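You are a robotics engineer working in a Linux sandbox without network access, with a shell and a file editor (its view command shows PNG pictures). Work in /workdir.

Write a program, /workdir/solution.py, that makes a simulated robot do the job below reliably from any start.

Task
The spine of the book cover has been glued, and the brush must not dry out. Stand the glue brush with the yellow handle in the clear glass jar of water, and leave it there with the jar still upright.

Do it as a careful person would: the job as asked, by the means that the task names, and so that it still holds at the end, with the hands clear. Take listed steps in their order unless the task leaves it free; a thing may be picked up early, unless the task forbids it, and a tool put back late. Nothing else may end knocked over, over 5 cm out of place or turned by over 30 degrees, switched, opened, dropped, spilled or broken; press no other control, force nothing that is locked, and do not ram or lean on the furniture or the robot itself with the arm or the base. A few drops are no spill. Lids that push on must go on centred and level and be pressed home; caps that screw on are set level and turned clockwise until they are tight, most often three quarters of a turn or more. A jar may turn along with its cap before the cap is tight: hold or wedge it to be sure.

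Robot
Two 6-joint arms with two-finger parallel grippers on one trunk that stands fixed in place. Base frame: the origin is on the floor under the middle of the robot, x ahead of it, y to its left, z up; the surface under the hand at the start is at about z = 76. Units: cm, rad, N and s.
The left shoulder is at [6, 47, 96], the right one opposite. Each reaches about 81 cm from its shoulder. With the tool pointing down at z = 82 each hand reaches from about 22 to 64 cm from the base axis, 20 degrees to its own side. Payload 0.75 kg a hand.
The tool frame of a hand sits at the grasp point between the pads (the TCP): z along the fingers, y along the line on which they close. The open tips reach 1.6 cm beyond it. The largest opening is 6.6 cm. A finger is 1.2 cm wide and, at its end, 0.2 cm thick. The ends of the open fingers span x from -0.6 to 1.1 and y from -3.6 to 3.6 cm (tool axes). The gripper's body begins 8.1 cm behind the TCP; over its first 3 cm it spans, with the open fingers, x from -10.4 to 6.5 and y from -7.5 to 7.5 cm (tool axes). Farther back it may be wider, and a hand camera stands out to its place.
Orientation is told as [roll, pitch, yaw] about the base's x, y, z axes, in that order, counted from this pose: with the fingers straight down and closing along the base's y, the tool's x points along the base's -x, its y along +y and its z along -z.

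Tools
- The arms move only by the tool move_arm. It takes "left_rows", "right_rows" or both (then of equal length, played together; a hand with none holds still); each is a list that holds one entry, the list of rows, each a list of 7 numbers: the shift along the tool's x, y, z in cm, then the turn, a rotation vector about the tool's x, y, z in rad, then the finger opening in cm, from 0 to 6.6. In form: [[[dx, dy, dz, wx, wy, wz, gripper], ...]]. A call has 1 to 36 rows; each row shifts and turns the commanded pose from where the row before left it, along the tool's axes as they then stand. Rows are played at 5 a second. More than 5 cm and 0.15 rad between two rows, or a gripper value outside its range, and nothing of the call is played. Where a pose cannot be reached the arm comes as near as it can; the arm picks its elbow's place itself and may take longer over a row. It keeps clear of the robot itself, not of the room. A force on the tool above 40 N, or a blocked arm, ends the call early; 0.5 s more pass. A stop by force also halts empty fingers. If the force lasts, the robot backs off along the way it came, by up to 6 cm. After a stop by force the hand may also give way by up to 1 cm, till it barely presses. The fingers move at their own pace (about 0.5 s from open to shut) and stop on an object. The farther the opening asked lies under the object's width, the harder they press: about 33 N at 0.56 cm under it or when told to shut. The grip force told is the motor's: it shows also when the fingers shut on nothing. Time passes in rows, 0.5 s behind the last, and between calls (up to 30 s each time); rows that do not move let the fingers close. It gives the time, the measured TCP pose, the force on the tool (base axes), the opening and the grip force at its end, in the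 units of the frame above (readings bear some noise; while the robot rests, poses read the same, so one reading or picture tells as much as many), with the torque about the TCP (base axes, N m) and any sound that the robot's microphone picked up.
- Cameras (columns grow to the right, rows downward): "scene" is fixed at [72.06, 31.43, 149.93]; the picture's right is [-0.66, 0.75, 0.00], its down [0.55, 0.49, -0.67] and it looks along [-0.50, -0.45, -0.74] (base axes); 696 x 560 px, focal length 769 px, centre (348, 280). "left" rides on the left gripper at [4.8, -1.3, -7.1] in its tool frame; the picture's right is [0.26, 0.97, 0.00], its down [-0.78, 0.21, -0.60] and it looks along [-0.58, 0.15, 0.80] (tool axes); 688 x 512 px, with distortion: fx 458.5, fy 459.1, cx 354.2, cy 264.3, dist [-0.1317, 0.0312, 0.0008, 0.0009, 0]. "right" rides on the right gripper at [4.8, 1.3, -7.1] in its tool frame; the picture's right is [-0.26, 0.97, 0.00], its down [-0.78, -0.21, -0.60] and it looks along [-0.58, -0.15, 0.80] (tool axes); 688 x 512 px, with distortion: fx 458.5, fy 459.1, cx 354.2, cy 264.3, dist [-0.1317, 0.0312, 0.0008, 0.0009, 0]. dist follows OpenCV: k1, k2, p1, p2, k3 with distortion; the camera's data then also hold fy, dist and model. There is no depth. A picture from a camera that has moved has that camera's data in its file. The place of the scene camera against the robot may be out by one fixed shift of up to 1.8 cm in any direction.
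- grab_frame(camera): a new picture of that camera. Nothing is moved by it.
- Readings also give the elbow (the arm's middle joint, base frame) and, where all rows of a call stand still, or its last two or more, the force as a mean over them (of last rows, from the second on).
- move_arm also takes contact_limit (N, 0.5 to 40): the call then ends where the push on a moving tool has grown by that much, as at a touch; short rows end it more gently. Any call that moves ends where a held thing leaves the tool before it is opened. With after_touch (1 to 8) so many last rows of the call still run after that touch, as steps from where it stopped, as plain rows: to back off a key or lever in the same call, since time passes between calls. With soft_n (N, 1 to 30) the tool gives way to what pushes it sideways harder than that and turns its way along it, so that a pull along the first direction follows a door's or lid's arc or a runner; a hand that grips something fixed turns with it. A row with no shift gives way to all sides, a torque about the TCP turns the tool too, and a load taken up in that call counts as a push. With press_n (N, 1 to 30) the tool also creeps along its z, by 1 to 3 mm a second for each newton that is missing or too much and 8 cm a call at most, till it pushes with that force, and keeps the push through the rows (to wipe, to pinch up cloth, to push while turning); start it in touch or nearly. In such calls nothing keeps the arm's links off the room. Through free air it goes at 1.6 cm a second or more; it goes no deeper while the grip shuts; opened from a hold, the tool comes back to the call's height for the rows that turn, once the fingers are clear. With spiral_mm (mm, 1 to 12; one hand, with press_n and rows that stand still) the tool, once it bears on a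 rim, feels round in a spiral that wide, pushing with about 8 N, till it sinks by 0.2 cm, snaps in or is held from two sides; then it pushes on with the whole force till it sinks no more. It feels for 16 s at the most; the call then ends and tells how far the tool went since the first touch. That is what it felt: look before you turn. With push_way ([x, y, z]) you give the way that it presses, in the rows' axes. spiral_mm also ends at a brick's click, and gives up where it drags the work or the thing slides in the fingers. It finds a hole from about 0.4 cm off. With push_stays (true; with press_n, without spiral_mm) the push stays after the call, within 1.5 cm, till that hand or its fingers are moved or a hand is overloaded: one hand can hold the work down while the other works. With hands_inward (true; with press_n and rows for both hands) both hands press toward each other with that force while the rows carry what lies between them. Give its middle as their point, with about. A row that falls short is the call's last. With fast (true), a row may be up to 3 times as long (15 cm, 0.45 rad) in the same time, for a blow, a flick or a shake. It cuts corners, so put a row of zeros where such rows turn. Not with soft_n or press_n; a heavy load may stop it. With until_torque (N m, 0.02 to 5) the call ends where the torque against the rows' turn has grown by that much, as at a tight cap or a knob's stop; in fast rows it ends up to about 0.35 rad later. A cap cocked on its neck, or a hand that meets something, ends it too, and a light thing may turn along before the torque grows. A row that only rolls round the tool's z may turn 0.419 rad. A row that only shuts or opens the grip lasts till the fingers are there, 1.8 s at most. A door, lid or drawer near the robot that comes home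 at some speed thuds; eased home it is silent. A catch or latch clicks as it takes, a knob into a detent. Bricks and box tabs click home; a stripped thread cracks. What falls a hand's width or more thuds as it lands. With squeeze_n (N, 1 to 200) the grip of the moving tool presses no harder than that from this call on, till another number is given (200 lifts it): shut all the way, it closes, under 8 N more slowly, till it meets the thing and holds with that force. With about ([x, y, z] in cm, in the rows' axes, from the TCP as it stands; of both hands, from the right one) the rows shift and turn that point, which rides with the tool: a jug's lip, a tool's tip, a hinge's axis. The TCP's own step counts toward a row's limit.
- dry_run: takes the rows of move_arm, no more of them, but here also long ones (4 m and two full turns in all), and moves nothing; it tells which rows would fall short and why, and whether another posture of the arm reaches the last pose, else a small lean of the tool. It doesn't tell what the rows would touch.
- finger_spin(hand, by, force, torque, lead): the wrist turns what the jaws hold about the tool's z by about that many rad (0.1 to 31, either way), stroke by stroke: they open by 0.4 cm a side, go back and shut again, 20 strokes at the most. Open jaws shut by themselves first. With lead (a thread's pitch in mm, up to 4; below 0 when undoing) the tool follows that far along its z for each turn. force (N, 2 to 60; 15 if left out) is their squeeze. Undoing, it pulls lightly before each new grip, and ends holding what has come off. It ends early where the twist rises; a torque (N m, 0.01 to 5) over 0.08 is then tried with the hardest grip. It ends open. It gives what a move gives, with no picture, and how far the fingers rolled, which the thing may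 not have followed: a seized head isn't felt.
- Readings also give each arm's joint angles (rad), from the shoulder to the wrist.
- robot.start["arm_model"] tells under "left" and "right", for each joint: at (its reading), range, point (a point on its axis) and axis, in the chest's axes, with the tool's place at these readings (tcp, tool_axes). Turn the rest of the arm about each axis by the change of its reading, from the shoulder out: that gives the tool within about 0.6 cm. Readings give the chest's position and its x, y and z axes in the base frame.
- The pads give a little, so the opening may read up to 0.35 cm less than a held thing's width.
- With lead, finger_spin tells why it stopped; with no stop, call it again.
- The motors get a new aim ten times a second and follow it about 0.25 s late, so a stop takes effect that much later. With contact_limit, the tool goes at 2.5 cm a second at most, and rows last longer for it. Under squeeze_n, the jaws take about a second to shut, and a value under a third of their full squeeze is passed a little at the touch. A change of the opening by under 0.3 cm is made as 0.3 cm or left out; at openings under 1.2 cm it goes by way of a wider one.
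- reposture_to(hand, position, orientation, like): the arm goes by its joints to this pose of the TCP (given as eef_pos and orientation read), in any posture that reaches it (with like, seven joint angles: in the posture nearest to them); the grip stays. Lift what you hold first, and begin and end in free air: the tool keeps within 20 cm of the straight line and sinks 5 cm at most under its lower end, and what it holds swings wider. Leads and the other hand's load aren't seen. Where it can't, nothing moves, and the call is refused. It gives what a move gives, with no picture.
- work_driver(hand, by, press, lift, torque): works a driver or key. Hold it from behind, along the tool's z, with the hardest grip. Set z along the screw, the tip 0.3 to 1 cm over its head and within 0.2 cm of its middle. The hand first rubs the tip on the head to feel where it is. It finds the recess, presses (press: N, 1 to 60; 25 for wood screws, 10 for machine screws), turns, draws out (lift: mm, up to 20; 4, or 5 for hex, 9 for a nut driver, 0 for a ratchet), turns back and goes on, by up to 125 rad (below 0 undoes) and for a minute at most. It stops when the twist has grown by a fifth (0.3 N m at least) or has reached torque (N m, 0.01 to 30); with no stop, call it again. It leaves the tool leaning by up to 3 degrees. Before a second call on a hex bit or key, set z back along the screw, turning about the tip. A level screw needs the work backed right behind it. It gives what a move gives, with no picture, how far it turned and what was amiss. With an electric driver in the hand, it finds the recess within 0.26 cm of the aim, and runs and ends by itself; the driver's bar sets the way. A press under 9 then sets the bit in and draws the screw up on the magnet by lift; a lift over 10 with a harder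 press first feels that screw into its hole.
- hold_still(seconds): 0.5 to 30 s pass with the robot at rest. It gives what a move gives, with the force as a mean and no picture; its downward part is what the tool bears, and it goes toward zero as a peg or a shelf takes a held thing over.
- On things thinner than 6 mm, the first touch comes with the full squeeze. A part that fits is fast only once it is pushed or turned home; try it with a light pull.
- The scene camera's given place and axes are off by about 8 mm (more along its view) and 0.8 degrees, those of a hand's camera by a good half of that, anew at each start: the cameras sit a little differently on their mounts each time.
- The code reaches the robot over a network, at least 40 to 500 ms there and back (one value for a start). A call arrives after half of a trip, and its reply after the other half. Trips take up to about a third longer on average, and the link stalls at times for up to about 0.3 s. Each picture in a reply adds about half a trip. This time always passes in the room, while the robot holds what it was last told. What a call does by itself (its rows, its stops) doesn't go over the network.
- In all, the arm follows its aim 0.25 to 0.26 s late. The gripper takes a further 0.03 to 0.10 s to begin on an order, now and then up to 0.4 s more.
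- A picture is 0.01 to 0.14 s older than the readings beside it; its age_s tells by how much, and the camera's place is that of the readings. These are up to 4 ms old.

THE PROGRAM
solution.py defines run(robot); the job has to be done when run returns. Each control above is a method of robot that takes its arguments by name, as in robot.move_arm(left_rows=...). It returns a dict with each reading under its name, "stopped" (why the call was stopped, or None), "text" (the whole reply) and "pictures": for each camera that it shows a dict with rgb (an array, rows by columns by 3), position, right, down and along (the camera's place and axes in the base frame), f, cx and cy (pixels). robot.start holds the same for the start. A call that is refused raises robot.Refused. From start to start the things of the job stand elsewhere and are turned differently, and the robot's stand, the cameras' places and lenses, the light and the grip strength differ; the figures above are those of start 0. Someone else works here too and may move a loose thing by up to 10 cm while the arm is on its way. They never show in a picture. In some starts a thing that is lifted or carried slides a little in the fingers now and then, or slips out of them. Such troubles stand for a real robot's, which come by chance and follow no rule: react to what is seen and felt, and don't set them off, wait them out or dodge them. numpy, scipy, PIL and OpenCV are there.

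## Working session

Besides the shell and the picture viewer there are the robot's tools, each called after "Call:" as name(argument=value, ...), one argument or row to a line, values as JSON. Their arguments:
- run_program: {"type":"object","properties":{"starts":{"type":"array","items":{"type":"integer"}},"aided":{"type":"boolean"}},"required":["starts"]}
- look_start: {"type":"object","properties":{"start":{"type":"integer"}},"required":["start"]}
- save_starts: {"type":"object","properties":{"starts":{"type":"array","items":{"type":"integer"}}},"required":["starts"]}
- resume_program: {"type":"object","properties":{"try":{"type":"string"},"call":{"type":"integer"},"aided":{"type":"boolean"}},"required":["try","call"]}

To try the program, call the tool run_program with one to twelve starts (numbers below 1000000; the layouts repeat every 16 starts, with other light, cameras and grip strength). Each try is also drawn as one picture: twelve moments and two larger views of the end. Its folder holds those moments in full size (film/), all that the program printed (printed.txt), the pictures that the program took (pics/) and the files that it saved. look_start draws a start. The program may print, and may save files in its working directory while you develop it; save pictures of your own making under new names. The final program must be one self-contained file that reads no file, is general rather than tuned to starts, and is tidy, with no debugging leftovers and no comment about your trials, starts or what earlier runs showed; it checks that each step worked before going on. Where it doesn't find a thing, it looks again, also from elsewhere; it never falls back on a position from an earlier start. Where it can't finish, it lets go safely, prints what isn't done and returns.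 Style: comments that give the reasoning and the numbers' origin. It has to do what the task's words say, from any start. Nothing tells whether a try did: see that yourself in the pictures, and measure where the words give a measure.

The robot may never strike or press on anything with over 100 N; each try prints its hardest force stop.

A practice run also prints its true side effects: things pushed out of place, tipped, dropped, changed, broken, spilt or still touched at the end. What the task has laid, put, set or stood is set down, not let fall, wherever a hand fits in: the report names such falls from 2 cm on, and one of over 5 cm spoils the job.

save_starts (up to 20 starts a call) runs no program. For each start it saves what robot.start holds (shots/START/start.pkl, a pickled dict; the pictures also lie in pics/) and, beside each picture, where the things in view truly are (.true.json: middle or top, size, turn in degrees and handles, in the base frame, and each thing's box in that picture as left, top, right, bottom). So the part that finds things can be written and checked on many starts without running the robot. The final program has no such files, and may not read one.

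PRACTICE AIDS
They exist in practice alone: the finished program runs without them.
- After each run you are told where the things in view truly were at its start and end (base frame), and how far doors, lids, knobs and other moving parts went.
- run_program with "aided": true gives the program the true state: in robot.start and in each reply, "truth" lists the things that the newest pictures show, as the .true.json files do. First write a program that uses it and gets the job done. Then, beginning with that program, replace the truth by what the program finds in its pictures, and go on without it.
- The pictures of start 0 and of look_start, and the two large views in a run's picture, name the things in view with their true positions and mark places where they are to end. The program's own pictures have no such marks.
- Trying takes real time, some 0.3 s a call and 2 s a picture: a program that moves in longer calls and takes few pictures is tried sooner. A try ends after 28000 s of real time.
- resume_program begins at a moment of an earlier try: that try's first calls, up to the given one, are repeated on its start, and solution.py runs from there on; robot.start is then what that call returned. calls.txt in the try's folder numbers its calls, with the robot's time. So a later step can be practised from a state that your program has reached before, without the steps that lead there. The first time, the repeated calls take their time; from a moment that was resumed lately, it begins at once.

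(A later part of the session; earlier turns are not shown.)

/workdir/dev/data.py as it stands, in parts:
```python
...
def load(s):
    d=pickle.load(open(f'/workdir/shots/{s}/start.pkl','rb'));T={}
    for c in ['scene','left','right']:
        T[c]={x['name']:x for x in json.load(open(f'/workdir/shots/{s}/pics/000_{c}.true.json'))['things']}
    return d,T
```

```bash
cd /workdir && sed -n 1,300p dev/p2.py
```

```text
# -------------------------------------------------------------------- arms

class Arm:
    """One arm: its kinematics, its readings and its moves."""

    DOWN = np.diag([-1.0, 1.0, -1.0])  # the tool's axes at orientation [0, 0, 0]

    def __init__(self, robot, name, readings):
        self.robot, self.name, self.readings = robot, name, readings
        model = robot.start["arm_model"][name]
        shoulder, elbow, wrist = (np.array(model["point"][i]) for i in (1, 3, 5))
        self.shoulder = readings["chest position"] + shoulder @ np.array(readings["chest axes"])
        self.side = np.sign(self.shoulder[1])
        self.upper, self.fore = norm(elbow - shoulder), norm(wrist - elbow)
        self.hand_length = norm(model["tcp"] - wrist)
        # The upper arm is cranked: its line leans further than its joint reads.
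        crank = np.arccos((elbow - shoulder)[2] / self.upper) - model["at"][1]
        self.lean_limit = model["range"][1][1] + crank
        self.roll_limit, self.bend_limit = model["range"][6][1], model["range"][5][1]
        self.aim, self.opening = self.pose, WIDE_OPEN  # as last commanded
        self.hold = None  # the brush in the tool frame, while it is held
        self.camera_error = 0.0

    @property
    def pose(self):
        spin = Rotation.from_euler("xyz", self.readings[self.name + "_orientation"])
        return Pose(np.array(self.readings[self.name + "_eef_pos"]), spin.as_matrix() @ self.DOWN)

    @property
    def width(self):
        return self.readings[self.name + "_width"]

    def wrist(self, pose):
        return pose.p - self.hand_length * pose.R[..., 2]

    def elbow(self, joints):
        return self.shoulder + self.upper * bearing(joints[..., 0], np.pi / 2 - joints[..., 1])

    def joints(self, pose):
        """Swing, lean, elbow, forearm roll, wrist bend and tool roll; elbow up, wrist down."""
        out = self.wrist(pose) - self.shoulder
        span = np.clip(norm(out, axis=-1), 5, self.upper + self.fore - 1e-3)
        swing = np.arctan2(out[..., 1], out[..., 0])
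        lean = np.arccos(unit(out)[..., 2]) - np.arccos(
            (self.upper ** 2 + span ** 2 - self.fore ** 2) / (2 * self.upper * span))
        elbow = np.arccos((span ** 2 - self.upper ** 2 - self.fore ** 2) / (2 * self.upper * self.fore))
        fore, across = bearing(swing, np.pi / 2 - lean - elbow), bearing(swing + np.pi / 2)
        y, z = pose.R[..., 1], pose.R[..., 2]
        hinge = unit(np.cross(fore, z))
        return np.stack([swing, lean, elbow,
                         np.arctan2(dot(z, across), dot(z, np.cross(across, fore))),
                         np.arccos(np.clip(dot(z, fore), -1, 1)),
                         np.arctan2(dot(np.cross(hinge, y), z), dot(hinge, y))], -1)

    def pose_of(self, joints):
        swing, lean, elbow = joints[:, :3].T
        fore = Rotation.from_euler("ZY", np.c_[swing, lean + elbow]).as_matrix()
        axes = fore @ Rotation.from_euler("ZYZ", joints[:, 3:]).as_matrix()
        return Pose(self.elbow(joints) + self.fore * fore[..., 2] + self.hand_length * axes[..., 2], axes)

    def ease(self, pose):
        """Room for corrections at this pose: 0 at a limit, 1 with some 3 cm or 15 degrees."""
        joints, wrist = self.joints(pose), self.wrist(pose)
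        _, lean, _, fore_roll, bend, roll = np.moveaxis(joints, -1, 0)
        out = wrist - self.shoulder
        bracket = segment_distance(pose.at(BRACKET_BALL[:3]), wrist, self.elbow(joints))
        return np.min([(self.upper + self.fore - 0.6 - norm(out, axis=-1)) / 3,
                       (norm(out[..., :2], axis=-1) - 18) / 3,  # clear of its own base
                       (self.lean_limit - lean) / 0.2,
                       (self.roll_limit - np.maximum(abs(fore_roll), abs(roll))) / 0.25,
                       (bend - 0.25) / 0.25,  # a straight wrist makes both rolls race
                       (self.bend_limit - bend) / 0.25,
                       (bracket - BRACKET_BALL[3] - 2) / 2], 0)

    def within_reach(self, pose):
        """The pose, drawn toward the shoulder as far as need be."""
        out = self.wrist(pose) - self.shoulder
        room = np.sqrt(max((self.upper + self.fore - 1.5) ** 2 - out[2] ** 2, 0))
        return pose.shifted(-unit(out * [1, 1, 0]) * max(norm(out[:2]) - room, 0))

    def balls(self, pose):
        """Centres and radii of balls that cover the hand and the forearm."""
        hand = pose.p[..., None, :] + HAND_BALLS[:, :3] @ np.swapaxes(pose.R, -1, -2)
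        fore = np.linspace(self.wrist(pose), self.elbow(self.joints(pose)), 6, axis=-2)
        return np.concatenate([hand, fore], -2), np.r_[HAND_BALLS[:, 3], np.full(6, 3.5)]

    def clearance(self, pose, jar, clutter, hold=None):
        """Least gap to the jar, the deck and things up to clutter high on the table."""
        centres, radii = self.balls(pose)
        above = (centres[..., 2] - radii)[..., FINGER_BALLS:].min(-1) - TABLE_Z - clutter
        if hold is not None:
            brush = np.linspace((pose * hold).p, (pose * hold).along(TAIL_AT), 8, axis=-2)
            centres, radii = np.concatenate([centres, brush], -2), np.r_[radii, np.full(8, 1.0)]
            above = np.minimum(above, brush[..., 2].min(-1) - TABLE_Z - clutter)
        gaps = [above]
        blocks = [(centres[..., 0] - self.shoulder[0] - DECK_AHEAD, self.shoulder[2] - DECK_BELOW)]
        if jar is not None:
            blocks.append((norm((centres - jar)[..., :2], axis=-1) - JAR_R, TABLE_Z + JAR_H))
        for beside, top in blocks:
            gap = np.hypot(np.maximum(beside, 0), np.maximum(centres[..., 2] - top, 0))
            gaps.append((gap - radii).min(-1))
        return np.min(gaps, 0)

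    def play(self, poses, **options):
        """Command these poses, one to a row, and check that all went well."""
        for first in range(0, len(poses), 36):
            rows = []
            for pose in poses[first:first + 36]:
                step, self.aim = self.aim.inverse() * pose, pose
                rows.append([*step.p, *Rotation.from_matrix(step.R).as_rotvec(), self.opening])
            reply = self.robot.move_arm(**{self.name + "_rows": [np.array(rows).tolist()]}, **options)
            self.readings.update(reply)
            # Friction leaves the tool up to 2 cm off its aim; more means it was held up.
            held_up = (reply["stopped"] or "out of reach" in reply["text"]
                       or norm(self.aim.p - self.pose.p) > 3.5)
            missed = norm(self.aim.p - self.pose.p)
            if held_up:
                self.aim = self.pose
            self.check_hold()
            if reply["stopped"] or missed > 3.5:
                raise Setback(f"the {self.name} arm was held up: {reply['stopped'] or 'out of reach'}")

    def check_hold(self):
        if self.hold is not None and self.width < HELD_WIDTH[0]:
            self.hold = None
            raise Setback("the brush slipped out of the fingers")

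    def line(self, target, step=2.0, **options):
        """Move the aim straight to the target, by step cm a row."""
        start = self.aim
        spin = Rotation.from_matrix(target.R @ start.R.T).as_rotvec()
        count = int(max(norm(target.p - start.p) / step, norm(spin) / 0.08)) + 1
        self.play([Pose(start.p + k * (target.p - start.p), turn(k * spin) @ start.R)
                   for k in np.arange(1, count + 1) / count], **options)

    def nudge(self, target, step=1.0, **options):
        """Like line, but allowing for as much lag as the soft joints have now."""
        now = self.pose
        self.line(Pose(self.aim.p + target.p - now.p, target.R @ now.R.T @ self.aim.R), step, **options)

    def travel(self, target, jar):
        """Go far, by the joints, which keeps within their limits; arch over what is in the way."""
        start, end = self.joints(self.aim), self.joints(self.within_reach(target))

        def path(arch, count):
            share = (1 - np.cos(np.linspace(0, np.pi, count + 1))) / 2  # gentle at both ends
            joints = start + share[:, None] * (end - start)
            joints[:, 1] -= arch * np.sin(np.pi * share)
            return self.pose_of(joints)

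        for arch in np.arange(0, 0.55, 0.05):
            # The jar may be moved meanwhile, so keep above its height everywhere.
            gaps = self.clearance(path(arch, 30), jar, JAR_H, self.hold)
            if gaps.min() > min(gaps[0], gaps[-1], 3) - 0.3:
                break
        for count in range(3, 200):
            poses = path(arch, count)
            spins = Rotation.from_matrix(poses.R[1:] @ np.swapaxes(poses.R[:-1], 1, 2))
            if norm(np.diff(poses.p, axis=0), axis=1).max() < 4 and spins.magnitude().max() < 0.14:
                break
        self.play([poses.pick(i) for i in range(1, count + 1)])

    def fingers(self, opening, rows=3):
        self.opening = opening
        self.play([self.aim] * rows)

    def touch_table(self):
        """Sink until the fingertips rest on the table.

        Friction swamps the force reading, but the read height stalls at once.
        The arm presses with about 18 N per cm, so two idle steps are 9 N.
        """
        step, idle = 0.25, 0
        while idle < 2:
            height = self.pose.p[2]
            if height < TABLE_Z - 1.5:
                raise Setback("the fingers did not meet the table")
            self.line(self.aim.shifted(-step * UP), step / 1.5)
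            idle = idle + 1 if height - self.pose.p[2] < 0.35 * step else 0
        # Take the load off so that the fingers can slide; friction keeps the arm down.
        self.line(self.aim.shifted(2.5 * step * UP))

    def sighting_pose(self, view, spot, azimuth, rise, distance):
        """The pose, jaws level, from which the hand's camera looks at this spot."""
        mount = view
        sight = -bearing(azimuth, rise)
        axes = frame(sight, unit(np.cross(sight, bearing(azimuth - np.pi / 2))))
        axes = axes @ frame(mount.R[:, 2], unit(np.cross(mount.R[:, 2], [0, 1, 0]))).T
        return Pose(spot - np.asarray(distance)[..., None] * sight - axes @ mount.p, axes)


# ---------------------------------------------------------------- planning
# Merits run from 0 (barely possible) to 1 (room for every usual error).

FLAT_CLUTTER, TALL_CLUTTER = 1.2, 4.5  # an eraser by the brush, a glue pot by the jar
ENTRY_GAP = 2.0  # of the bristles over the rim while they are lined up
SHORTEST_GRIP = 11.5  # from the tip: keeps the fingers 2 cm above the rim


def pick_merit(arm, brush, hold, jar):
    """Of taking up, or laying down, the lying brush with this hold."""
    hand = brush * hold.inverse()
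    return np.minimum(np.min([arm.ease(hand), arm.ease(hand.shifted(5 * UP)),
                              arm.clearance(hand, jar, FLAT_CLUTTER) / 3], 0), 1)


def over_mouth(brush, jar, gap):
    return Pose(np.broadcast_to(jar + (JAR_H + gap) * UP, brush.p.shape), brush.R)


def stand_merit(arm, brush, hold, jar):
    """Of standing the brush in the jar like this."""
    hand, entry = brush * hold.inverse(), over_mouth(brush, jar, ENTRY_GAP) * hold.inverse()
    return np.minimum(np.min([arm.ease(hand), arm.ease(entry),
                              arm.clearance(hand, jar, TALL_CLUTTER) / 2], 0), 1)


def plan_stand(arm, hold, jar, coming_from=None):
    """The merit, azimuth and lean of the best way to stand the brush in the jar.

    Left alone it leans on the rim by 25 to 35 degrees. Let go at 20 degrees it
    hardly falls, yet it has 1.2 cm to spare at the wall and the rim.
    """
    azimuth, lean = np.radians(combinations(np.arange(0, 360, 10), [20, 10, 0, -15]))
    brush = standing(jar, azimuth, lean)
    merit = stand_merit(arm, brush, hold, jar) * (1 - 0.6 * (lean.max() - lean))
    rank = merit
    if coming_from is not None:  # of equals, take the one with the least turning
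        way = arm.joints(brush * hold.inverse()) - arm.joints(coming_from)
        rank = merit / (1 + 0.05 * abs(way).max(1))
    best = rank.argmax()
    return merit[best], azimuth[best], lean[best]


class Planner:
    """Chooses the arm and the hold, given where the jar stands."""

    def __init__(self, arms, jar):
        self.arms, self.jar = arms, jar
        side, tilt, self.grip = combinations(
            [-1, 1], np.radians(np.arange(-30, 41, 10)), [6.5, 9.5, 13, 14.5, 16.5])
        self.holds = pinched(side, tilt, self.grip)
        # Upright fingers get most pad on to the handle, which is thin near its tail.
        self.firmness = 1 - 0.3 * tilt ** 2 - 0.08 * np.maximum(self.grip - 13, 0)
        self.standing = {
            arm: np.array([plan_stand(arm, self.holds.pick(i), jar)[0] if SHORTEST_GRIP < grip < 15
                           else -1 for i, grip in enumerate(self.grip)]) for arm in arms}

    def best(self, brush, to_jar):
        """Merit, arm and hold for picking up the brush, and for standing it if to_jar."""
        options = []
        for arm in self.arms:
            merit = pick_merit(arm, brush, self.holds, self.jar)
            if to_jar:
                merit = np.minimum(merit, self.standing[arm])
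            merit = merit * self.firmness
            options.append((merit.max(), arm, self.holds.pick(merit.argmax())))
        return max(options, key=lambda option: option[0])

    def handier_place(self, arm, former, views):
        """Where on bare wood this arm should lay the brush for a hold that serves the jar."""
        x, y, azimuth = combinations(np.arange(-15, 16, 5), np.arange(-30, 31, 5),
                                     np.radians(np.arange(0, 360, 30)))
        shift = np.c_[x, y, 0 * x]
        places = lying(former.along(TAIL_AT / 2) + shift - TAIL_AT / 2 * bearing(azimuth), azimuth)
        # The patch reaches 3 cm beyond the brush, for the fingers and the cameras' errors.
        along, beside = combinations(np.arange(-3, TAIL_AT + 3), np.arange(-3, 4))
        patches = places.p[:, None] + np.c_[along, 0 * along, beside] @ np.swapaxes(places.R, 1, 2)
        bare = np.max([sample(view.wood | view.colour(42, 80, 0.35, 40), view.project(patches)).mean(1)
                       for view in views], 0)
        merit = pick_merit(arm, places, arm.hold, self.jar)
        free = (bare > 0.94) & (norm(patches - self.jar, axis=-1).min(1) > JAR_R + 2) & (merit > 0.3)
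        ranked = [(min(merit[i], self.best(places.pick(i), True)[0], 0.8)
                   + 3 * (bare[i] - 1) - 0.005 * norm(shift[i]), i) for i in np.flatnonzero(free)]
        return places.pick(max(ranked)[1]) if ranked else former


# --------------------------------------------------------------------- job

class Job:
    def __init__(self, robot):
        self.robot = robot
        readings = dict(robot.start)
        self.arms = [Arm(robot, name, readings) for name in ("left", "right")]
        self.views = [View(*item) for item in robot.start["pictures"].items()]
        self.mounts = {}
        for arm in self.arms:
            view = View(arm.name, robot.start["pictures"][arm.name])
            self.mounts[arm] = arm.pose.inverse() * Pose(view.place, view.axes.T)
        self.jar = None  # its foot
        self.brush = None  # where it last lay

    def other(self, arm):
        return self.arms[arm is self.arms[0]]

    def look(self, camera):
        return View(camera, self.robot.grab_frame(camera=camera)["pictures"][camera])

    def lookout(self, arm, x, y):
```

```bash
cd /workdir && sed -n 300,600p dev/p2.py; cat dev/dbg.py; cat dev/build.sh
```

```text
    def lookout(self, arm, x, y):
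        """Look down on this spot from 38 cm, which shows about 60 by 40 cm of table."""
        spot = np.array([x, arm.side * y, TABLE_Z])
        arm.opening = WIDE_OPEN
        arm.travel(arm.sighting_pose(self.mounts[arm], spot, np.pi, np.radians(70), 38), self.jar)

    def stand_aside(self, arm):
        self.lookout(arm, 44, 52)

    def locate(self):
        """Update jar and brush from self.views; tell whether both were there."""
        jars = [jar for jar in map(see_jar, self.views) if jar]
        if jars:
            surest = max(jars, key=lambda jar: jar.score).foot
            feet = [jar.foot for jar in jars if norm(jar.foot - surest) < 7]
            self.jar = np.mean(feet, 0) * [1, 1, 0] + TABLE_Z * UP
        for view in sorted(self.views, key=lambda view: view.on_hand):
            for brush in filter(None, map(as_lying, sticks(view))):
                if self.jar is None or norm((brush.along(HANDLE_AT) - self.jar)[:2]) > JAR_R:
                    self.brush = brush
                    return bool(jars)
        return False

    def survey(self):
        """Find the jar and the lying brush. Moving the hands also clears the scene's view."""
        if self.locate():
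            return
        for x, y in ((42, 14), (42, 42), (58, 16), (34, 26), (56, 48)):
            # The hand that is farther out goes first, to make room for the other.
            for arm in sorted(self.arms, key=lambda arm: arm.side * arm.pose.p[1]):
                self.lookout(arm, x, y)
            self.views = [self.look(camera) for camera in ("scene", "left", "right")]
            if self.locate():
                return
        raise Setback("the lying brush and the upright jar were not both found")

    def sight_lying(self, arm, expected):
        """The sighting in the hand's camera that lies nearest the expected brush."""
        view = self.look(arm.name)
        error = camera_side_error(view, arm.pose, arm.width)
        if error is not None:
            arm.camera_error = error
        view.place = view.place + arm.camera_error * arm.pose.R[:, 1]
        options = []
        for sight in sticks(view):
            if HANDLE_AT not in sight.marks and (
                    np.diff(view.on_level(sight.ends, TABLE_Z), axis=0) @ expected.R[:, 0] < 0):
                sight = sight._replace(ends=sight.ends[::-1], marks={})
            ends = view.on_level(sight.ends, TABLE_Z + BRUSH_R)
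            off = segment_distance(ends, expected.p, expected.along(TAIL_AT)).min()
            if off < 12 and norm(ends[1] - ends[0]) > 2 and 0.3 < sight.width / view.scale(ends.mean(0)) < 1.5:
                options.append((off - 5 * len(sight.marks) + 0.5 * len(options), sight))
        if not options:
            raise Setback("the brush is no longer under the hand")
        return min(options, key=lambda option: option[0])[1]

    def pick_up(self, arm, hold):
        """Come down on the brush by sight, feel the table, pinch and lift."""
        self.stand_aside(self.other(arm))
        arm.opening = PICK_OPEN
        hover = (self.brush * hold.inverse()).shifted(14 * UP)
        # For the first look, stand off along the brush so that its handle shows
        # in the upper half of the picture, which the fingers leave free.
        camera = hover * self.mounts[arm]
        ray = camera.R @ [0, -0.2, 1]
        seen = camera.p + ray * (TABLE_Z - camera.p[2]) / ray[2]
        way = self.brush.R[:, 0]
        arm.travel(hover.shifted(np.clip((self.brush.along(11) - seen) @ way, -8, 8) * way), self.jar)

        sights, pivots = [], []
        for height in (8, 4, 1.6, 0, None):
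            sights.append(self.sight_lying(arm, self.brush))
            pivots.append(arm.pose.at(PINCH))
            brush, misfit = fit_lying(sights, self.brush, pivots)
            if misfit > 6:
                raise Setback("the brush has moved")
            self.brush = brush
            if pick_merit(arm, brush, hold, self.jar) < 0.05:
                raise Setback("the brush cannot be taken as planned")
            if height:
                arm.nudge((brush * hold.inverse()).shifted(height * UP), 1.5)
            elif height == 0:
                arm.touch_table()
        along, _, beside = self.brush.inverse().at(arm.pose.at(PINCH))
        if abs(beside) > PICK_OPEN / 2 - BRUSH_R:
            raise Setback("the handle is not between the fingers")
        arm.fingers(0.0, 5)
        if not HELD_WIDTH[0] < arm.width < HELD_WIDTH[1]:
            raise Setback("the fingers did not close on the handle")
        arm.hold = Pose(PINCH - along * hold.R[:, 0], hold.R)
        arm.line(arm.aim.shifted(5 * UP), 1.0)
        arm.line(arm.within_reach(arm.aim.shifted(9 * UP)))

    def lay_down(self, arm, place):
        """Set the held brush on the table and withdraw."""
        self.stand_aside(self.other(arm))
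        hand = place * arm.hold.inverse()
        hand = hand.shifted((TABLE_Z + BRUSH_R - hand.at(PINCH)[2]) * UP)
        arm.travel(hand.shifted(14 * UP), self.jar)
        arm.line(hand.shifted(5 * UP))
        arm.nudge(hand.shifted(1.6 * UP))
        arm.touch_table()
        arm.hold, self.brush = None, place
        arm.fingers(PICK_OPEN)
        self.rise(arm)

    def rise(self, arm):
        """Lift the hand, and what it holds, straight up to above the jar's rim."""
        lowest = arm.pose.p[2] if arm.hold is None else min(arm.pose.p[2], (arm.pose * arm.hold).p[2])
        lift = TABLE_Z + JAR_H + 5 - lowest
        if lift > 1:
            arm.line(arm.within_reach(arm.pose.shifted(lift * UP)))

    def posts(self, worker, used):
        """The best pose from which the free hand can watch the jar, and its azimuth.

        It should be close, clear of the worker, not blocked by it, and at a
        good angle to the azimuths that are used already.
        """
        arm, spot = self.other(worker), self.jar + (JAR_H + 1.5) * UP
        azimuth, rise, distance = combinations(
            np.radians(np.arange(0, 360, 10)), np.radians([32, 42]), [32, 40, 50, 62])
        poses = arm.sighting_pose(self.mounts[arm], spot, azimuth, rise, distance)
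        own, own_radii = arm.balls(poses)
        centres, radii = worker.balls(worker.pose)
        lowered = centres - JAR_H * UP  # where the worker goes next
        gap = (segment_distance(own[:, :, None], centres, lowered) - radii - own_radii[:, None]).min((1, 2))
        cameras = poses.at(self.mounts[arm].p)
        free = np.min([(segment_distance(centres, cameras[:, None], self.jar + z * UP) - radii).min(1)
                       for z in (0, JAR_H, JAR_H + 8)], 0)
        merit = np.min([arm.ease(poses) * 2, arm.clearance(poses, self.jar, JAR_H) / 3,
                        (gap - 5) / 4, free / 3, np.ones_like(gap)], 0)
        merit = merit * 32 / distance * (0.7 + 0.3 * np.sin(rise))
        # From the front, the rim would show against the floor instead of the wood.
        merit = merit * (1 - 0.5 * np.maximum(np.cos(azimuth), 0))
        for taken in used:
            merit = merit * np.minimum(abs(np.sin(azimuth - taken)) / 0.7 + 0.05, 1)
        merit = merit / (1 + 0.05 * abs(arm.joints(poses) - arm.joints(arm.aim)).max(1))
        best = merit.argmax()
        if merit[best] <= 0:
            raise Setback("the free hand finds no place to watch from")
        return poses.pick(best)

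    def watch(self, worker, see, posted):
        """Pairs of jar and brush sightings, from two directions if that can be had.

        The scene camera gives one unless an arm is in its way; the free hand
        goes to up to three places, starting where it is if it is posted.
        """
        arm, pairs, tried = self.other(worker), [], []

        def azimuth_of(view):
            return np.arctan2(*(view.place - self.jar)[1::-1])

        for turn_no, camera in enumerate(["scene"] + 3 * [arm.name]):
            if turn_no > 1 or (turn_no == 1 and not posted):
                arm.opening = WIDE_OPEN
                arm.travel(self.posts(worker, tried), self.jar)
            view = self.look(camera)
            jar = see_jar(view, self.jar)
            sight = jar and see(jar)
            if sight:
                pairs.append((jar, sight))
            if sight or view.on_hand:
                tried.append(azimuth_of(view))
            good = np.array([azimuth_of(jar.view) for jar, _ in pairs])
            if len(good) > 1 and abs(np.sin(good - good[:, None])).max() > 0.45:
                break
        return pairs

    def line_up(self, arm):
        """Bring the bristles over the middle of the mouth; returns the azimuth and lean."""
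        plan, gap, posted = None, 5.0, False  # at first, room for a brush that has slid
        for _ in range(10):
            if plan is None or stand_merit(arm, standing(self.jar, *plan), arm.hold, self.jar) < 0.15:
                merit, *plan = plan_stand(arm, arm.hold, self.jar, arm.aim)
                if merit < 0.15:
                    return None
                self.stand_aside(self.other(arm))
                posted = False
                arm.travel(over_mouth(standing(self.jar, *plan), self.jar, gap) * arm.hold.inverse(), self.jar)
            else:
                arm.nudge(over_mouth(standing(self.jar, *plan), self.jar, ENTRY_GAP) * arm.hold.inverse())
            pairs = self.watch(arm, lambda jar: see_held(jar.view, arm.pose * arm.hold), posted)
            posted = True
            arm.fingers(0.0, 1)  # a fresh reading, which also tells of a slip
            if not pairs:
                raise Setback("the held brush and the jar do not show together")
            brush, jar, misfit = fit_held(pairs, arm.pose, arm.hold)
            if misfit > 2:  # the views disagree: something moved between them
                continue
            arm.hold, self.jar = arm.pose.inverse() * brush, jar
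            wanted = standing(jar, *plan)
            if (norm((brush.p - jar)[:2]) < 1.0 and brush.p[2] < jar[2] + JAR_H + ENTRY_GAP + 1.5
                    and brush.R[:, 0] @ wanted.R[:, 0] > np.cos(0.07)
                    and stand_merit(arm, wanted, arm.hold, jar) >= 0.15):
                return plan
        raise Setback("the brush could not be lined up with the jar")

    def stand_in_jar(self, arm, plan):
        """Lower the brush to the jar's floor, let go and draw the fingers back off it."""
        brush = standing(self.jar, *plan)
        hand = brush * arm.hold.inverse()
        arm.nudge(over_mouth(brush, self.jar, -1.0) * arm.hold.inverse(), 0.8)
        # Each leg makes up for the lag of the one before.
        for height in (1.2, 0.15):
            arm.nudge(hand.shifted(height * UP), 0.8 if height > 1 else 0.3)
        arm.hold = None
        arm.fingers(PICK_OPEN, 5)
        arm.line(arm.within_reach(arm.aim.shifted(-6 * brush.R[:, 1] + 3 * UP)), 1.0)
        arm.line(arm.within_reach(arm.aim.shifted(-4 * brush.R[:, 1] + 10 * UP)))

    def stands_in_jar(self, worker):
        """Whether the jar is upright with the handle rising out of its mouth."""
        pairs = self.watch(worker, see_standing, True)
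        return len(pairs) > 1

    def attempt(self):
        """One go from a look at the table onward; True once the job is done."""
        self.survey()
        planner = Planner(self.arms, self.jar)
        merit, arm, hold = planner.best(self.brush, to_jar=True)
        direct = merit > 0.3
        if not direct:
            merit, arm, hold = planner.best(self.brush, to_jar=False)
            if merit <= 0.05:
                raise Setback("neither hand can get at the brush")
        self.pick_up(arm, hold)
        plan = self.line_up(arm) if direct else None
        if plan is None:
            self.rise(arm)
            self.lay_down(arm, Planner(self.arms, self.jar).handier_place(arm, self.brush, self.views))
            return False
        self.stand_in_jar(arm, plan)
        self.stand_aside(arm)
        return self.stands_in_jar(arm)

    def recover(self):
        """Leave both hands empty and high, with the brush set down if it was held."""
        for arm in self.arms:
            if arm.hold is None:
                arm.fingers(max(arm.opening, PICK_OPEN))
            self.rise(arm)
            if arm.hold is not None:
                self.lay_down(arm, self.brush)


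def see_standing(jar):
    """The sighting of a handle that rises out of this jar's mouth, or None."""
    view = jar.view
    mouth = jar.foot + JAR_H * jar.axis
    scale = view.scale(mouth)
    # Where the tail can be: the bristles anywhere from mid-floor to the far wall.
    azimuth, back = combinations(np.radians(np.arange(0, 360, 5)), np.arange(-3, 3.1, 0.5))
    tips = jar.foot + JAR_FLOOR * jar.axis - back[:, None] * bearing(azimuth)
    rests = mouth + (JAR_R - 2 * BRUSH_R) * bearing(azimuth)
    tails = view.project(tips + TAIL_AT * unit(rests - tips))
    for sight in sticks(view):
        if 0.35 < sight.width / scale < 1.6:
            for lower, tail in (sight.ends, sight.ends[::-1]):
                off = np.maximum(norm(tails - tail, axis=1), segment_distance(view.project(rests), lower, tail))
                if off.min() < 1.2 * scale:
                    return sight
    return None


def run(robot):
    job = Job(robot)
    troubled = False
    for _ in range(10):
        try:
            if troubled:
                job.recover()
            troubled = False
            if job.attempt():
                print("Done: the brush stands in the upright jar.")
                return
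        except (Setback, robot.Refused) as setback:
            print(f"Setback: {setback}.")
            troubled = True
        job.views = []
    print("Not done: the brush does not stand in the jar.")


# ======== debug harness
import pickle as _pk, traceback as _tb
_run=run
def run(robot):
    np.set_printoptions(precision=2,suppress=True,linewidth=200)
    S={'truth':robot.start.get('truth'),'n':0};out=open('dbg.txt','w')
    def log(*a): print(*a,file=out,flush=True)
    def tr(name):
        for t in S['truth'] or []:
            if t['name']==name: return t
    def trs():
        b,j=tr('glue brush'),tr('water jar')
        return (f"B{b['centre']} y{b.get('yaw')} t{b.get('tilt')} z{b.get('foot_top_z')}" if b else '')+(f" J{j['centre']} t{j.get('tilt')}" if j else '')
    class P:
        Refused=robot.Refused;start=robot.start
        def __getattr__(s,n):
            def f(**k):
                r=getattr(robot,n)(**k);S['n']+=1;S['truth']=r.get('truth')
                if n=='move_arm':
                    h='left' if 'left_rows' in k else 'right';a=[x for x in S['job'].arms if x.name==h][0]
                    log(f"  {S['n']} t{r['t']} {h[0]} n{len(k[h+'_rows'][0])}",r[h+'_eef_pos'],'lag',np.array(r[h+'_eef_pos'])-a.aim.p,'F',r[h+'_contact_force'],'w',r[h+'_width'],r['stopped'] or '',[f'{q}:{v}' for q,v in r.items() if 'reach' in q or 'sound' in q or 'hear' in q] or '',trs())
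                elif n=='grab_frame': log(f"  {S['n']} pic",k['camera'],trs())
                return r
            return f
    g=globals()
    def wrap(o,n,fmt,pre=False):
        f=g[n] if o is None else getattr(o,n)
        def w(*a,**k):
            if pre: log(n,fmt(a,None))
            r=f(*a,**k)
            if not pre: log(n,fmt(a,r))
            return r
        g.__setitem__(n,w) if o is None else setattr(o,n,w)
    def bs(b): return f"c{b.along(9.3)} tip{b.p} yaw{np.degrees(np.arctan2(-b.R[1,0],-b.R[0,0])):.0f} el{np.degrees(np.arcsin(b.R[2,0])):.0f}"
    def hs(h): return f"side{-np.sign(h.R[0,0]):.0f} tilt{np.degrees(np.arcsin(-h.R[2,0])):.0f} sw{np.degrees(np.arcsin(h.R[1,0])):.0f} grip{(PINCH-h.p)@h.R[:,0]:.1f}"
    wrap(Job,'__init__',lambda a,r:S.__setitem__('job',a[0]),True)
    wrap(Job,'survey',lambda a,r:f"jar{a[0].jar} {bs(a[0].brush) if a[0].brush else None}")
    wrap(Job,'pick_up',lambda a,r:f"{a[1].name} {hs(a[2])} merit {pick_merit(a[1],a[0].brush,a[2],a[0].jar):.2f} stand {np.array(plan_stand(a[1],a[2],a[0].jar))*[1,57.3,57.3]}",True)
    wrap(Job,'lay_down',lambda a,r:bs(a[2]),True)
    wrap(Job,'stand_in_jar',lambda a,r:np.degrees(a[2]),True)
    wrap(None,'camera_side_error',lambda a,r:r and round(r,2))
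    wrap(None,'fit_lying',lambda a,r:f"{bs(r[0])} misfit {r[1]:.1f} marks {list(a[0][-1].marks)}")
    wrap(None,'fit_held',lambda a,r:f"n{len(a[0])} {bs(r[0])} jar{r[1]} rel{r[0].along(9.3)-r[1]} misfit {r[2]:.2f} {hs(a[1].inverse()*r[0])}"+(f" ERR{r[0].along(9.3)-r[1]-(np.array(tr('glue brush')['centre'])-[*tr('water jar')['centre'][:2],76])}" if tr('glue brush') and tr('water jar') else ''))
    wrap(None,'see_jar',lambda a,r:r and f"{r.foot} {r.score:.2f}")
    wrap(None,'see_held',lambda a,r:r and list(r.marks))
    wrap(None,'see_standing',lambda a,r:bool(r))
    _p=print
    def pr(*a,**k):
        _p(*a,**k)
        if not k: log('>>>',*a)
    g['print']=pr
    _run(P())
cd /workdir; cat dev/p1.py dev/p2.py > dev/sol.py; cat dev/sol.py dev/dbg.py > solution.py
```

```bash
cd /workdir && ls runs | tail -30; cat dev/runpics.py dev/show.py dev/data.py dev/t1.py dev/t2.py; d=$(ls -d runs/*start8 | tail -1); ls $d; head -c 6000 $d/dbg.txt
```

```text
002_start0
003_start0
007_start2
008_start0
009_start1
009_start11
009_start15
009_start2
009_start6
009_start7
009_start8
009_start9
import json,glob,re,cv2,numpy as np
def pics(d):
    """(file, camera, picture, truth line) for the program's own pictures"""
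    fs=[f for f in sorted(glob.glob(d+'/pics/*.png')) if not f.split('/')[-1].startswith('000')]
    ls=[l for l in open(d+'/dbg.txt') if ' pic ' in l]
    for f,l in zip(fs,ls):
        p=json.load(open(f[:-4]+'.json'));p['rgb']=cv2.imread(f)[:,:,::-1]
        b=re.search(r'B(\[.*?\]) y(\S+) t(\S+)',l);j=re.search(r'J(\[.*?\])',l)
        yield f,f[:-4].split('_')[-1],p,(b and (np.array(eval(b[1])),eval(b[2]),eval(b[3]))),(j and np.r_[eval(j[1])[:2],76])
import sys,glob,cv2,os
from montage import mont
d=sys.argv[1];pat=sys.argv[2].split(',');cols=int(sys.argv[3]);sc=float(sys.argv[4])
fs=sorted(sum([glob.glob(f'{d}/pics/{p}.png') for p in pat],[]))
ims=[]
for f in fs:
    im=cv2.imread(f);cv2.putText(im,os.path.basename(f)[:-4],(5,30),0,1,(0,255,0),2);ims.append(im)
cv2.imwrite('dev/m.png',mont(ims,cols,sc))
import pickle,json,numpy as np
def load(s):
    d=pickle.load(open(f'/workdir/shots/{s}/start.pkl','rb'));T={}
    for c in ['scene','left','right']:
        T[c]={x['name']:x for x in json.load(open(f'/workdir/shots/{s}/pics/000_{c}.true.json'))['things']}
    return d,T
from p1 import *
from data import load
from base import pose
import time
t0=time.time();st={c:[0,0] for c in('scene','left','right')};E=[]
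for s in range(0,80):
    d,T=load(s);line=f'{s:2d}';flag=False
    for cam in('scene','left','right'):
        v=View(cam,d['pictures'][cam]);b=T[cam]['glue brush']
        br=next(filter(None,map(as_lying,sticks(v))),None)
        j=see_jar(v)
        line+=f' | {cam}'
        if br:
            st[cam][0]+=1
            e=br.along(9.3)-b['centre'];a=(np.degrees(np.arctan2(br.R[1,0],br.R[0,0]))-b['yaw'])%360-180
            line+=f' B{e[:2].round(1)} {a:.0f}';flag|=norm(e)>4 or abs(a)>8
        elif cam=='scene': flag=True
        if j:
            st[cam][1]+=1;tr=np.r_[T[cam]['water jar']['centre'][:2],76]
            e=j.foot-tr;line+=f' J{e.round(1)} {j.score:.2f}';flag|=norm(e)>4.5;E.append((cam=='scene',norm(j.foot-v.place)/norm(tr-v.place)))
        elif cam=='scene': flag=True
        if cam!='scene':
            c=camera_side_error(v,Pose(*pose(d,cam)),6.6);line+=f' c{c if c is None else round(c,2)}'
    if flag: print(line)
E=np.array(E);print(st,time.time()-t0,[(E[E[:,0]==k,1].mean(),E[E[:,0]==k,1].std()) for k in(0,1)])
from sol import *
from data import load
import time
np.set_printoptions(precision=2,suppress=True,linewidth=200)
def hs(h): return f"side{-np.sign(h.R[0,0]):.0f} tilt{np.degrees(np.arcsin(-h.R[2,0])):.0f} grip{(PINCH-h.p)@h.R[:,0]:.1f}"
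class R: pass
for s in range(16):
    d,T=load(s);r=R();r.start=d;j=Job(r);t0=time.time()
    if s==0:
        for a in j.arms: q=a.joints(a.pose);P=a.pose_of(q[None]);print(q,P.p-a.pose.p,abs(P.R-a.pose.R).max(),a.lean_limit,a.upper,a.fore,a.hand_length)
    b=T['scene']['glue brush'];jar=np.r_[T['scene']['water jar']['centre'][:2],76];az=np.radians(b['yaw'])+np.pi
    br=lying(np.array(b['centre'])-9.3*bearing(az),az)
    pl=Planner(j.arms,jar);m,a,h=pl.best(br,True)
    print(s,round(m,2),a.name,hs(h),np.array(plan_stand(a,h,jar))*[1,57.3,57.3],round(time.time()-t0,2))
calls.txt
dbg.txt
film
film.png
pics
printed.txt
solution.py
__init__ None
see_jar [35.89 -3.95 78.52] 0.72
see_jar None
see_jar None
  1 t4.5 r n13 [31.78, -14.36, 103.62] lag [ 0.15 -0.37  0.04] F [-11.4, -11.8, -6.1] w 6.6   B[40.4, -39.4, 76.4] y155.0 t0 z[76.0, 76.8] J[35.5, -3.4, 80.8] t0
  2 t8.0 l n14 [31.71, 14.28, 103.38] lag [-0.02  0.31 -0.09] F [-11.0, 10.0, -6.0] w 6.6   B[40.4, -39.4, 76.4] y155.0 t0 z[76.0, 76.8] J[35.5, -3.4, 80.8] t0
  3 pic scene B[40.4, -39.4, 76.4] y155.0 t0 z[76.0, 76.8] J[35.5, -3.4, 80.8] t0
  4 pic left B[40.4, -39.4, 76.4] y155.0 t0 z[76.0, 76.8] J[35.5, -3.4, 80.8] t0
  5 pic right B[40.4, -39.4, 76.4] y155.0 t0 z[76.0, 76.8] J[35.5, -3.4, 80.8] t0
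see_jar [35.89 -3.94 78.53] 0.72
see_jar None
see_jar [35.13 -4.65 76.07] 0.67
survey jar[35.51 -4.29 76.  ] c[ 38.67 -40.77  76.4 ] tip[ 30.19 -36.95  76.4 ] yaw156 el0
pick_up right side1 tilt0 sw0 grip13.0 merit 1.00 stand [ 1.  0. 20.]
  6 t14.2 l n16 [34.06, 51.99, 102.96] lag [ 0.34  0.02 -0.51] F [14.0, 2.2, 2.2] w 6.6   B[40.4, -39.4, 76.4] y155.0 t0 z[76.0, 76.8] J[35.5, -3.4, 80.8] t0
  7 t17.2 r n12 [35.08, -38.95, 91.26] lag [ 0.04  0.19 -0.34] F [12.4, 5.0, -0.7] w 3.6   B[40.4, -39.4, 76.4] y155.0 t0 z[76.0, 76.8] J[35.5, -3.4, 80.8] t0
  8 pic right B[40.4, -39.4, 76.4] y155.0 t0 z[76.0, 76.8] J[35.5, -3.4, 80.8] t0
camera_side_error -0.2
fit_lying c[ 40.54 -40.08  76.27] tip[ 32.15 -36.06  76.27] yaw154 el0 misfit 0.5 marks [6.0, 18.6]
  9 t19.8 r n8 [43.52, -41.81, 86.12] lag [-0.31  0.06  0.31] F [-12.2, -0.8, 2.0] w 3.6   B[40.4, -39.4, 76.4] y155.0 t0 z[76.0, 76.8] J[35.5, -3.4, 80.8] t0
  10 pic right B[40.4, -39.4, 76.4] y155.0 t0 z[76.0, 76.8] J[35.5, -3.4, 80.8] t0
camera_side_error -0.27
fit_lying c[ 40.95 -39.36  76.31] tip[ 32.56 -35.35  76.31] yaw154 el0 misfit 1.0 marks [18.6]
  11 t21.6 r n4 [44.46, -41.21, 81.56] lag [-0.14 -0.2   0.36] F [-11.7, -2.7, 3.4] w 3.6   B[40.4, -39.4, 76.4] y155.0 t0 z[76.0, 76.8] J[35.5, -3.4, 80.8] t0
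  12 pic right B[40.4, -39.4, 76.4] y155.0 t0 z[76.0, 76.8] J[35.5, -3.4, 80.8] t0
camera_side_error -0.31
fit_lying c[ 40.79 -39.69  76.5 ] tip[ 32.39 -35.7   76.5 ] yaw155 el0 misfit 2.2 marks [18.6]
  13 t23.0 r n2 [44.71, -41.05, 79.54] lag [0.44 0.02 0.6 ] F [4.4, 1.0, 5.4] w 3.6   B[40.4, -39.4, 76.4] y155.0 t0 z[76.0, 76.8] J[35.5, -3.4, 80.8] t0
  14 pic right B[40.4, -39.4, 76.4] y155.0 t0 z[76.0, 76.8] J[35.5, -3.4, 80.8] t0
camera_side_error -0.28
fit_lying c[ 40.76 -39.68  76.53] tip[ 32.36 -35.69  76.53] yaw155 el0 misfit 2.2 marks [18.6]
  15 t24.4 r n2 [44.71, -41.03, 79.28] lag [0.44 0.04 0.59] F [2.2, 0.6, 5.6] w 3.6   B[40.4, -39.4, 76.4] y155.0 t0 z[76.0, 76.8] J[35.5, -3.4, 80.8] t0
  16 t25.5 r n2 [44.64, -41.04, 79.09] lag [0.37 0.03 0.65] F [3.4, 0.5, 5.3] w 3.6   B[40.4, -39.4, 76.4] y155.0 t0 z[76.0, 76.8] J[35.5, -3.4, 80.8] t0
  17 t26.6 r n2 [44.65, -41.05, 78.68] lag [0.38 0.02 0.49] F [1.4, 0.8, 4.7] w 3.6   B[40.4, -39.4, 76.4] y155.0 t0 z[76.0, 76.8] J[35.5, -3.4, 80.8] t0
  18 t27.6 r n2 [44.62, -41.05, 78.45] lag [0.35 0.02 0.51] F [1.6, -0.3, 5.1] w 3.6   B[40.4, -39.4, 76.4] y155.0 t0 z[76.0, 76.8] J[35.5, -3.4, 80.8] t0
  19 t28.7 r n2 [44.59, -41.04, 78.1] lag [0.32 0.03 0.41] F [-2.0, 0.0, 4.8] w 3.6   B[40.4, -39.4, 76.4] y155.0 t0 z[76.0, 76.8] J[35.5, -3.4, 80.8] t0
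  20 t29.8 r n2 [44.67, -41.03, 77.97] lag [0.4  0.04 0.53] F [1.1, 0.1, 5.6] w 3.6   B[40.4, -39.4, 76.4] y155.0 t0 z[76.0, 76.8] J[35.5, -3.4, 80.8] t0
  21 t30.9 r n2 [44.68, -41.05, 77.76] lag [0.41 0.02 0.57] F [3.5, -0.2, 5.7] w 3.6   B[40.4, -39.4, 76.4] y155.0 t0 z[76.0, 76.8] J[35.5, -3.4, 80.8] t0
  22 t32.0 r n2 [44.68, -41.03, 77.68] lag [0.41 0.04 0.74] F [0.5, -0.5, 10.6] w 3.62   B[40.4, -39.4, 76.4] y155.0 t0 z[76.0, 76.8] J[35.5, -3.4, 80.8] t0
  23 t33.0 r n2 [44.69, -41.04, 77.68] lag [0.42 0.03 0.99] F [-1.8, -0.7, 16.1] w 3.63   B[40.4, -39.4, 76.4] y155.0 t0 z[76.0, 76.8] J[35.5, -3.4, 80.8] t0
  24 t33.9 r n1 [44.67, -41.04, 77.67] lag [0.4  0.03 0.36] F [2.9, -0.7, 5.6] w 3.61   B[40.4, -39.4, 76.4] y155.0 t0 z[76.0, 76.8] J[35.5, -3.4, 80.8] t0
  25 pic right B[40.4, -39.4, 76.4] y155.0 t0 z[76.0, 76.8] J[35.5, -3.4, 80.8] t0
camera_side_error -0.21
fit_lying c[ 40.73 -39.67  76.56] tip[ 32.34 -35.67  76.56] yaw155 el0 misfit 2.2 marks [18.6]
  26 t36.1 r n5 [44.55, -41.13, 77.67] lag [ 0.28 -0.06  0.36] F [-3.8, -1.1, 3.7] w 0.7   B[40.4, -39.0, 76.4] y157.0 t0 z[76.0, 76.8] J[35.5, -3.4, 80.8] t0
  27 t38.0 r n6 [43.75, -41.2, 81.23] lag [-0.52 -0.13 -1.08] F [-0.6, -1.2, -9.7] w 0.7   B[39.6, -39.2, 80.0] y156.0 t0 z[79.6, 80.4] J[35.5, -3.4, 80.8] t0
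  28 t39.7 r n5 [44.1, -41.07, 90.3] lag [-0.17  0.   -1.01] F [-0.6, -0.4, -8.8] w 0.7   B[39.9, -39.1, 89.0] y156.0 t1 z[88.6, 89.4] J[35.5, -3.4, 80.8] t0
  29 t41.0 l n3 [33.84, 52.01, 103.09] lag [ 0.12  0.04 -0.38] F [4.2, 0.7, -0.6] w 6.6   B[39.9, -39.1, 89.1] y156.0 t1 z[88.7, 89.5] J[35.5, -3.4, 80.8] t0
  30 t45.3 r n18 [38.18, -6.51, 103.3] lag [ 0.01  0.02 -0.25] F [-7.0, -24.6, -2.3] w 0.7   B[37.4, -5.3, 98.7] y143.0 t70 z[89.8, 107.6] J[35.5, -3.4, 80.8] t0
  31 pic scene B[37.4, -5.3, 98.7] y143.0 t70 z[89.8, 107.6] J[35.5, -3.4, 80.8] t0
see_jar [35.94 -3.91 78.57] 0.68
see_held None
  32 t50.0 l n18 [31.04, 22.03, 102.75] lag [ 0.2   0.03 -0.63] F [8.5, -4.7, 0.0] w 6.6   B[37.3, -5.2, 98.7] y142.0 t70 z[89.8, 107.6] J[35.5, -3.4, 80.8] t0
  33 pic left B[37.3, -5.2, 98.7] y142.0 t70 z[89.8, 107.6] J[35.5, -3.4, 80.8] t0
see_jar [35.67 -2.78 76.9 ] 0.55
see_held None
  34 t54.4 l n16 [0.84, 2.02, 108.01] lag [-0.02  0.23 -0.67] F [6.1, 16.9, -8.9] w 6.6   B[37.3, -5.2, 98.6] y142.0 t70 z[89.7, 107.5] J[35.5, -3.4, 80.8] t0
  35 pic left B[37.3, -5.2, 98.6] y142.0 t70 z[89.7, 107.5] J[35.5, -3.4, 80.8] t0
see_jar [33.88 -0.59 75.12] 0.66
see_held [6.0, 2.2]
  36 t57.3 l n21 [15.58, 2.1, 107.37] lag [-27.92 -15.66  -0.4 ] F [-5.9, 16.4, -6.7] w 6.58  ['left hand out of reach, approached as far as the arm can:row 9 (row 9: the arm would meet the other arm; short by 2.6 cm and 0.105 rad)'] B[37.5, -5.3, 98.6] 
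```

View /workdir/start0/pics/000_scene.png

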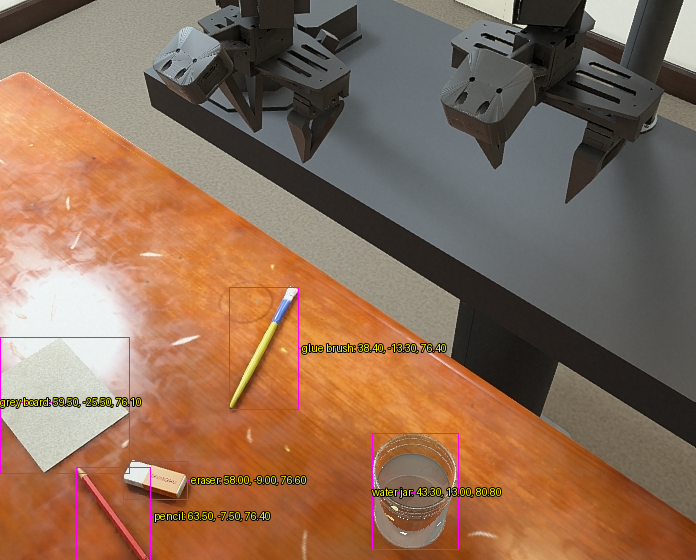

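```bash
cd /workdir && ls; grep -rh -i -m3 "dry" runs/*/printed.txt runs/*/calls.txt | cut -c1-600 | head -20; grep -n "dry_run" -r runs/*/solution.py dev/*.py | head; cd dev; python3 -c "
from data import *
for s in range(16):
    d,T=load(s);t=T['scene'];print(s,'B',t['glue brush']['centre'][:2],t['glue brush']['yaw'],'J',t['water jar']['centre'][:2],{k:v['centre'][:2] for k,v in t.items() if k not in('glue brush','water jar')})
"
```

```text
__pycache__
dev
pics
runs
shots
solution.py
start0
6 4.0 s dry_run
7 4.2 s dry_run
1 0.1 s dry_run
2 0.3 s dry_run
3 0.5 s dry_run
runs/002_start0/solution.py:27:    r=robot.dry_run(right_rows=[[[-60,0,0,0,0,0,6.6]]]);print(r)
runs/002_start0/solution.py:28:    r=robot.dry_run(right_rows=[[[-6,0,0,0,0,0,6.6]]]);print(r)
runs/007_start2/solution.py:26:        return robot.dry_run(right_rows=[out])['text']
0 B [38.4, -13.3] -157.0 J [43.3, 13.0] {'eraser': [58.0, -9.0], 'grey board': [59.5, -25.5], 'pencil': [63.5, -7.5]}
1 B [30.3, -6.2] -27.0 J [44.0, 9.5] {'eraser': [53.0, -9.0], 'grey board': [54.5, -25.5], 'pencil': [58.5, -7.5], 'glue pot': [55.5, 28.5], 'bone folder': [55.4, 10.2]}
2 B [29.6, -10.0] 10.0 J [40.3, 6.3] {'eraser': [53.0, -19.0], 'pencil': [58.5, -17.5], 'bone folder': [55.4, 0.2], 'grey board': [54.5, -35.5], 'glue pot': [55.5, 18.5]}
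3 B [41.3, -7.7] 108.0 J [38.3, 16.3] {'eraser': [58.0, -4.0]}
4 B [48.1, -17.6] -93.0 J [42.2, 6.9] {'bone folder': [65.5, 10.2], 'glue pot': [65.5, 28.5]}
5 B [42.0, -13.6] 78.0 J [42.8, 11.9] {}
6 B [40.0, -15.7] 138.0 J [47.6, 13.4] {'eraser': [58.0, -14.0], 'glue pot': [60.5, 23.5], 'bone folder': [60.4, 5.2], 'pencil': [63.5, -12.5], 'grey board': [59.5, -30.5]}
7 B [40.0, -1.2] -55.0 J [42.1, 13.5] {'eraser': [58.0, -4.0], 'grey board': [59.5, -20.5], 'pencil': [63.5, -2.5]}
8 B [40.4, -39.4] 155.0 J [35.5, -3.4] {'eraser': [53.0, -39.0], 'grey board': [54.5, -55.5], 'pencil': [58.5, -37.5], 'cotton rag': [54.6, 27.4], 'bone folder': [55.4, -19.8]}
9 B [48.5, -7.5] -77.0 J [48.8, 17.1] {'eraser': [58.0, -4.0], 'bone folder': [60.5, 15.2], 'grey board': [59.5, -20.5], 'pencil': [63.5, -2.5], 'glue pot': [60.5, 33.5]}
10 B [31.2, -14.0] 165.0 J [32.2, 11.6] {'grey board': [54.5, -25.5], 'eraser': [53.0, -9.0], 'pencil': [58.5, -7.5], 'bone folder': [55.5, 10.2], 'iron weight': [67.8, -38.8], 'glue pot': [55.5, 28.5]}
11 B [35.0, -4.5] 122.0 J [50.7, 39.0] {'eraser': [63.0, 1.0]}
12 B [31.9, -10.4] -24.0 J [42.0, 6.4] {'bone folder': [60.4, 5.2], 'glue pot': [60.5, 23.5], 'eraser': [58.0, -14.0]}
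13 B [36.4, -13.9] -67.0 J [39.2, 11.3] {'eraser': [53.0, 1.0], 'grey board': [54.5, -15.5], 'bone folder': [55.4, 20.2], 'pencil': [58.5, 2.5], 'glue pot': [55.5, 38.5]}
14 B [28.1, -0.9] -87.0 J [33.7, 25.4] {'eraser': [53.0, -9.0], 'bone folder': [55.5, 10.2], 'pencil': [58.5, -7.5], 'glue pot': [55.5, 28.5], 'sponge': [56.5, 43.0], 'grey board': [54.5, -25.5]}
15 B [36.5, 2.2] 166.0 J [35.7, 18.6] {'eraser': [53.0, -9.0], 'bone folder': [55.5, 10.2], 'glue pot': [55.5, 28.5], 'pencil': [58.5, -7.5], 'sponge': [56.5, 43.0], 'grey board': [54.5, -25.5]}
```

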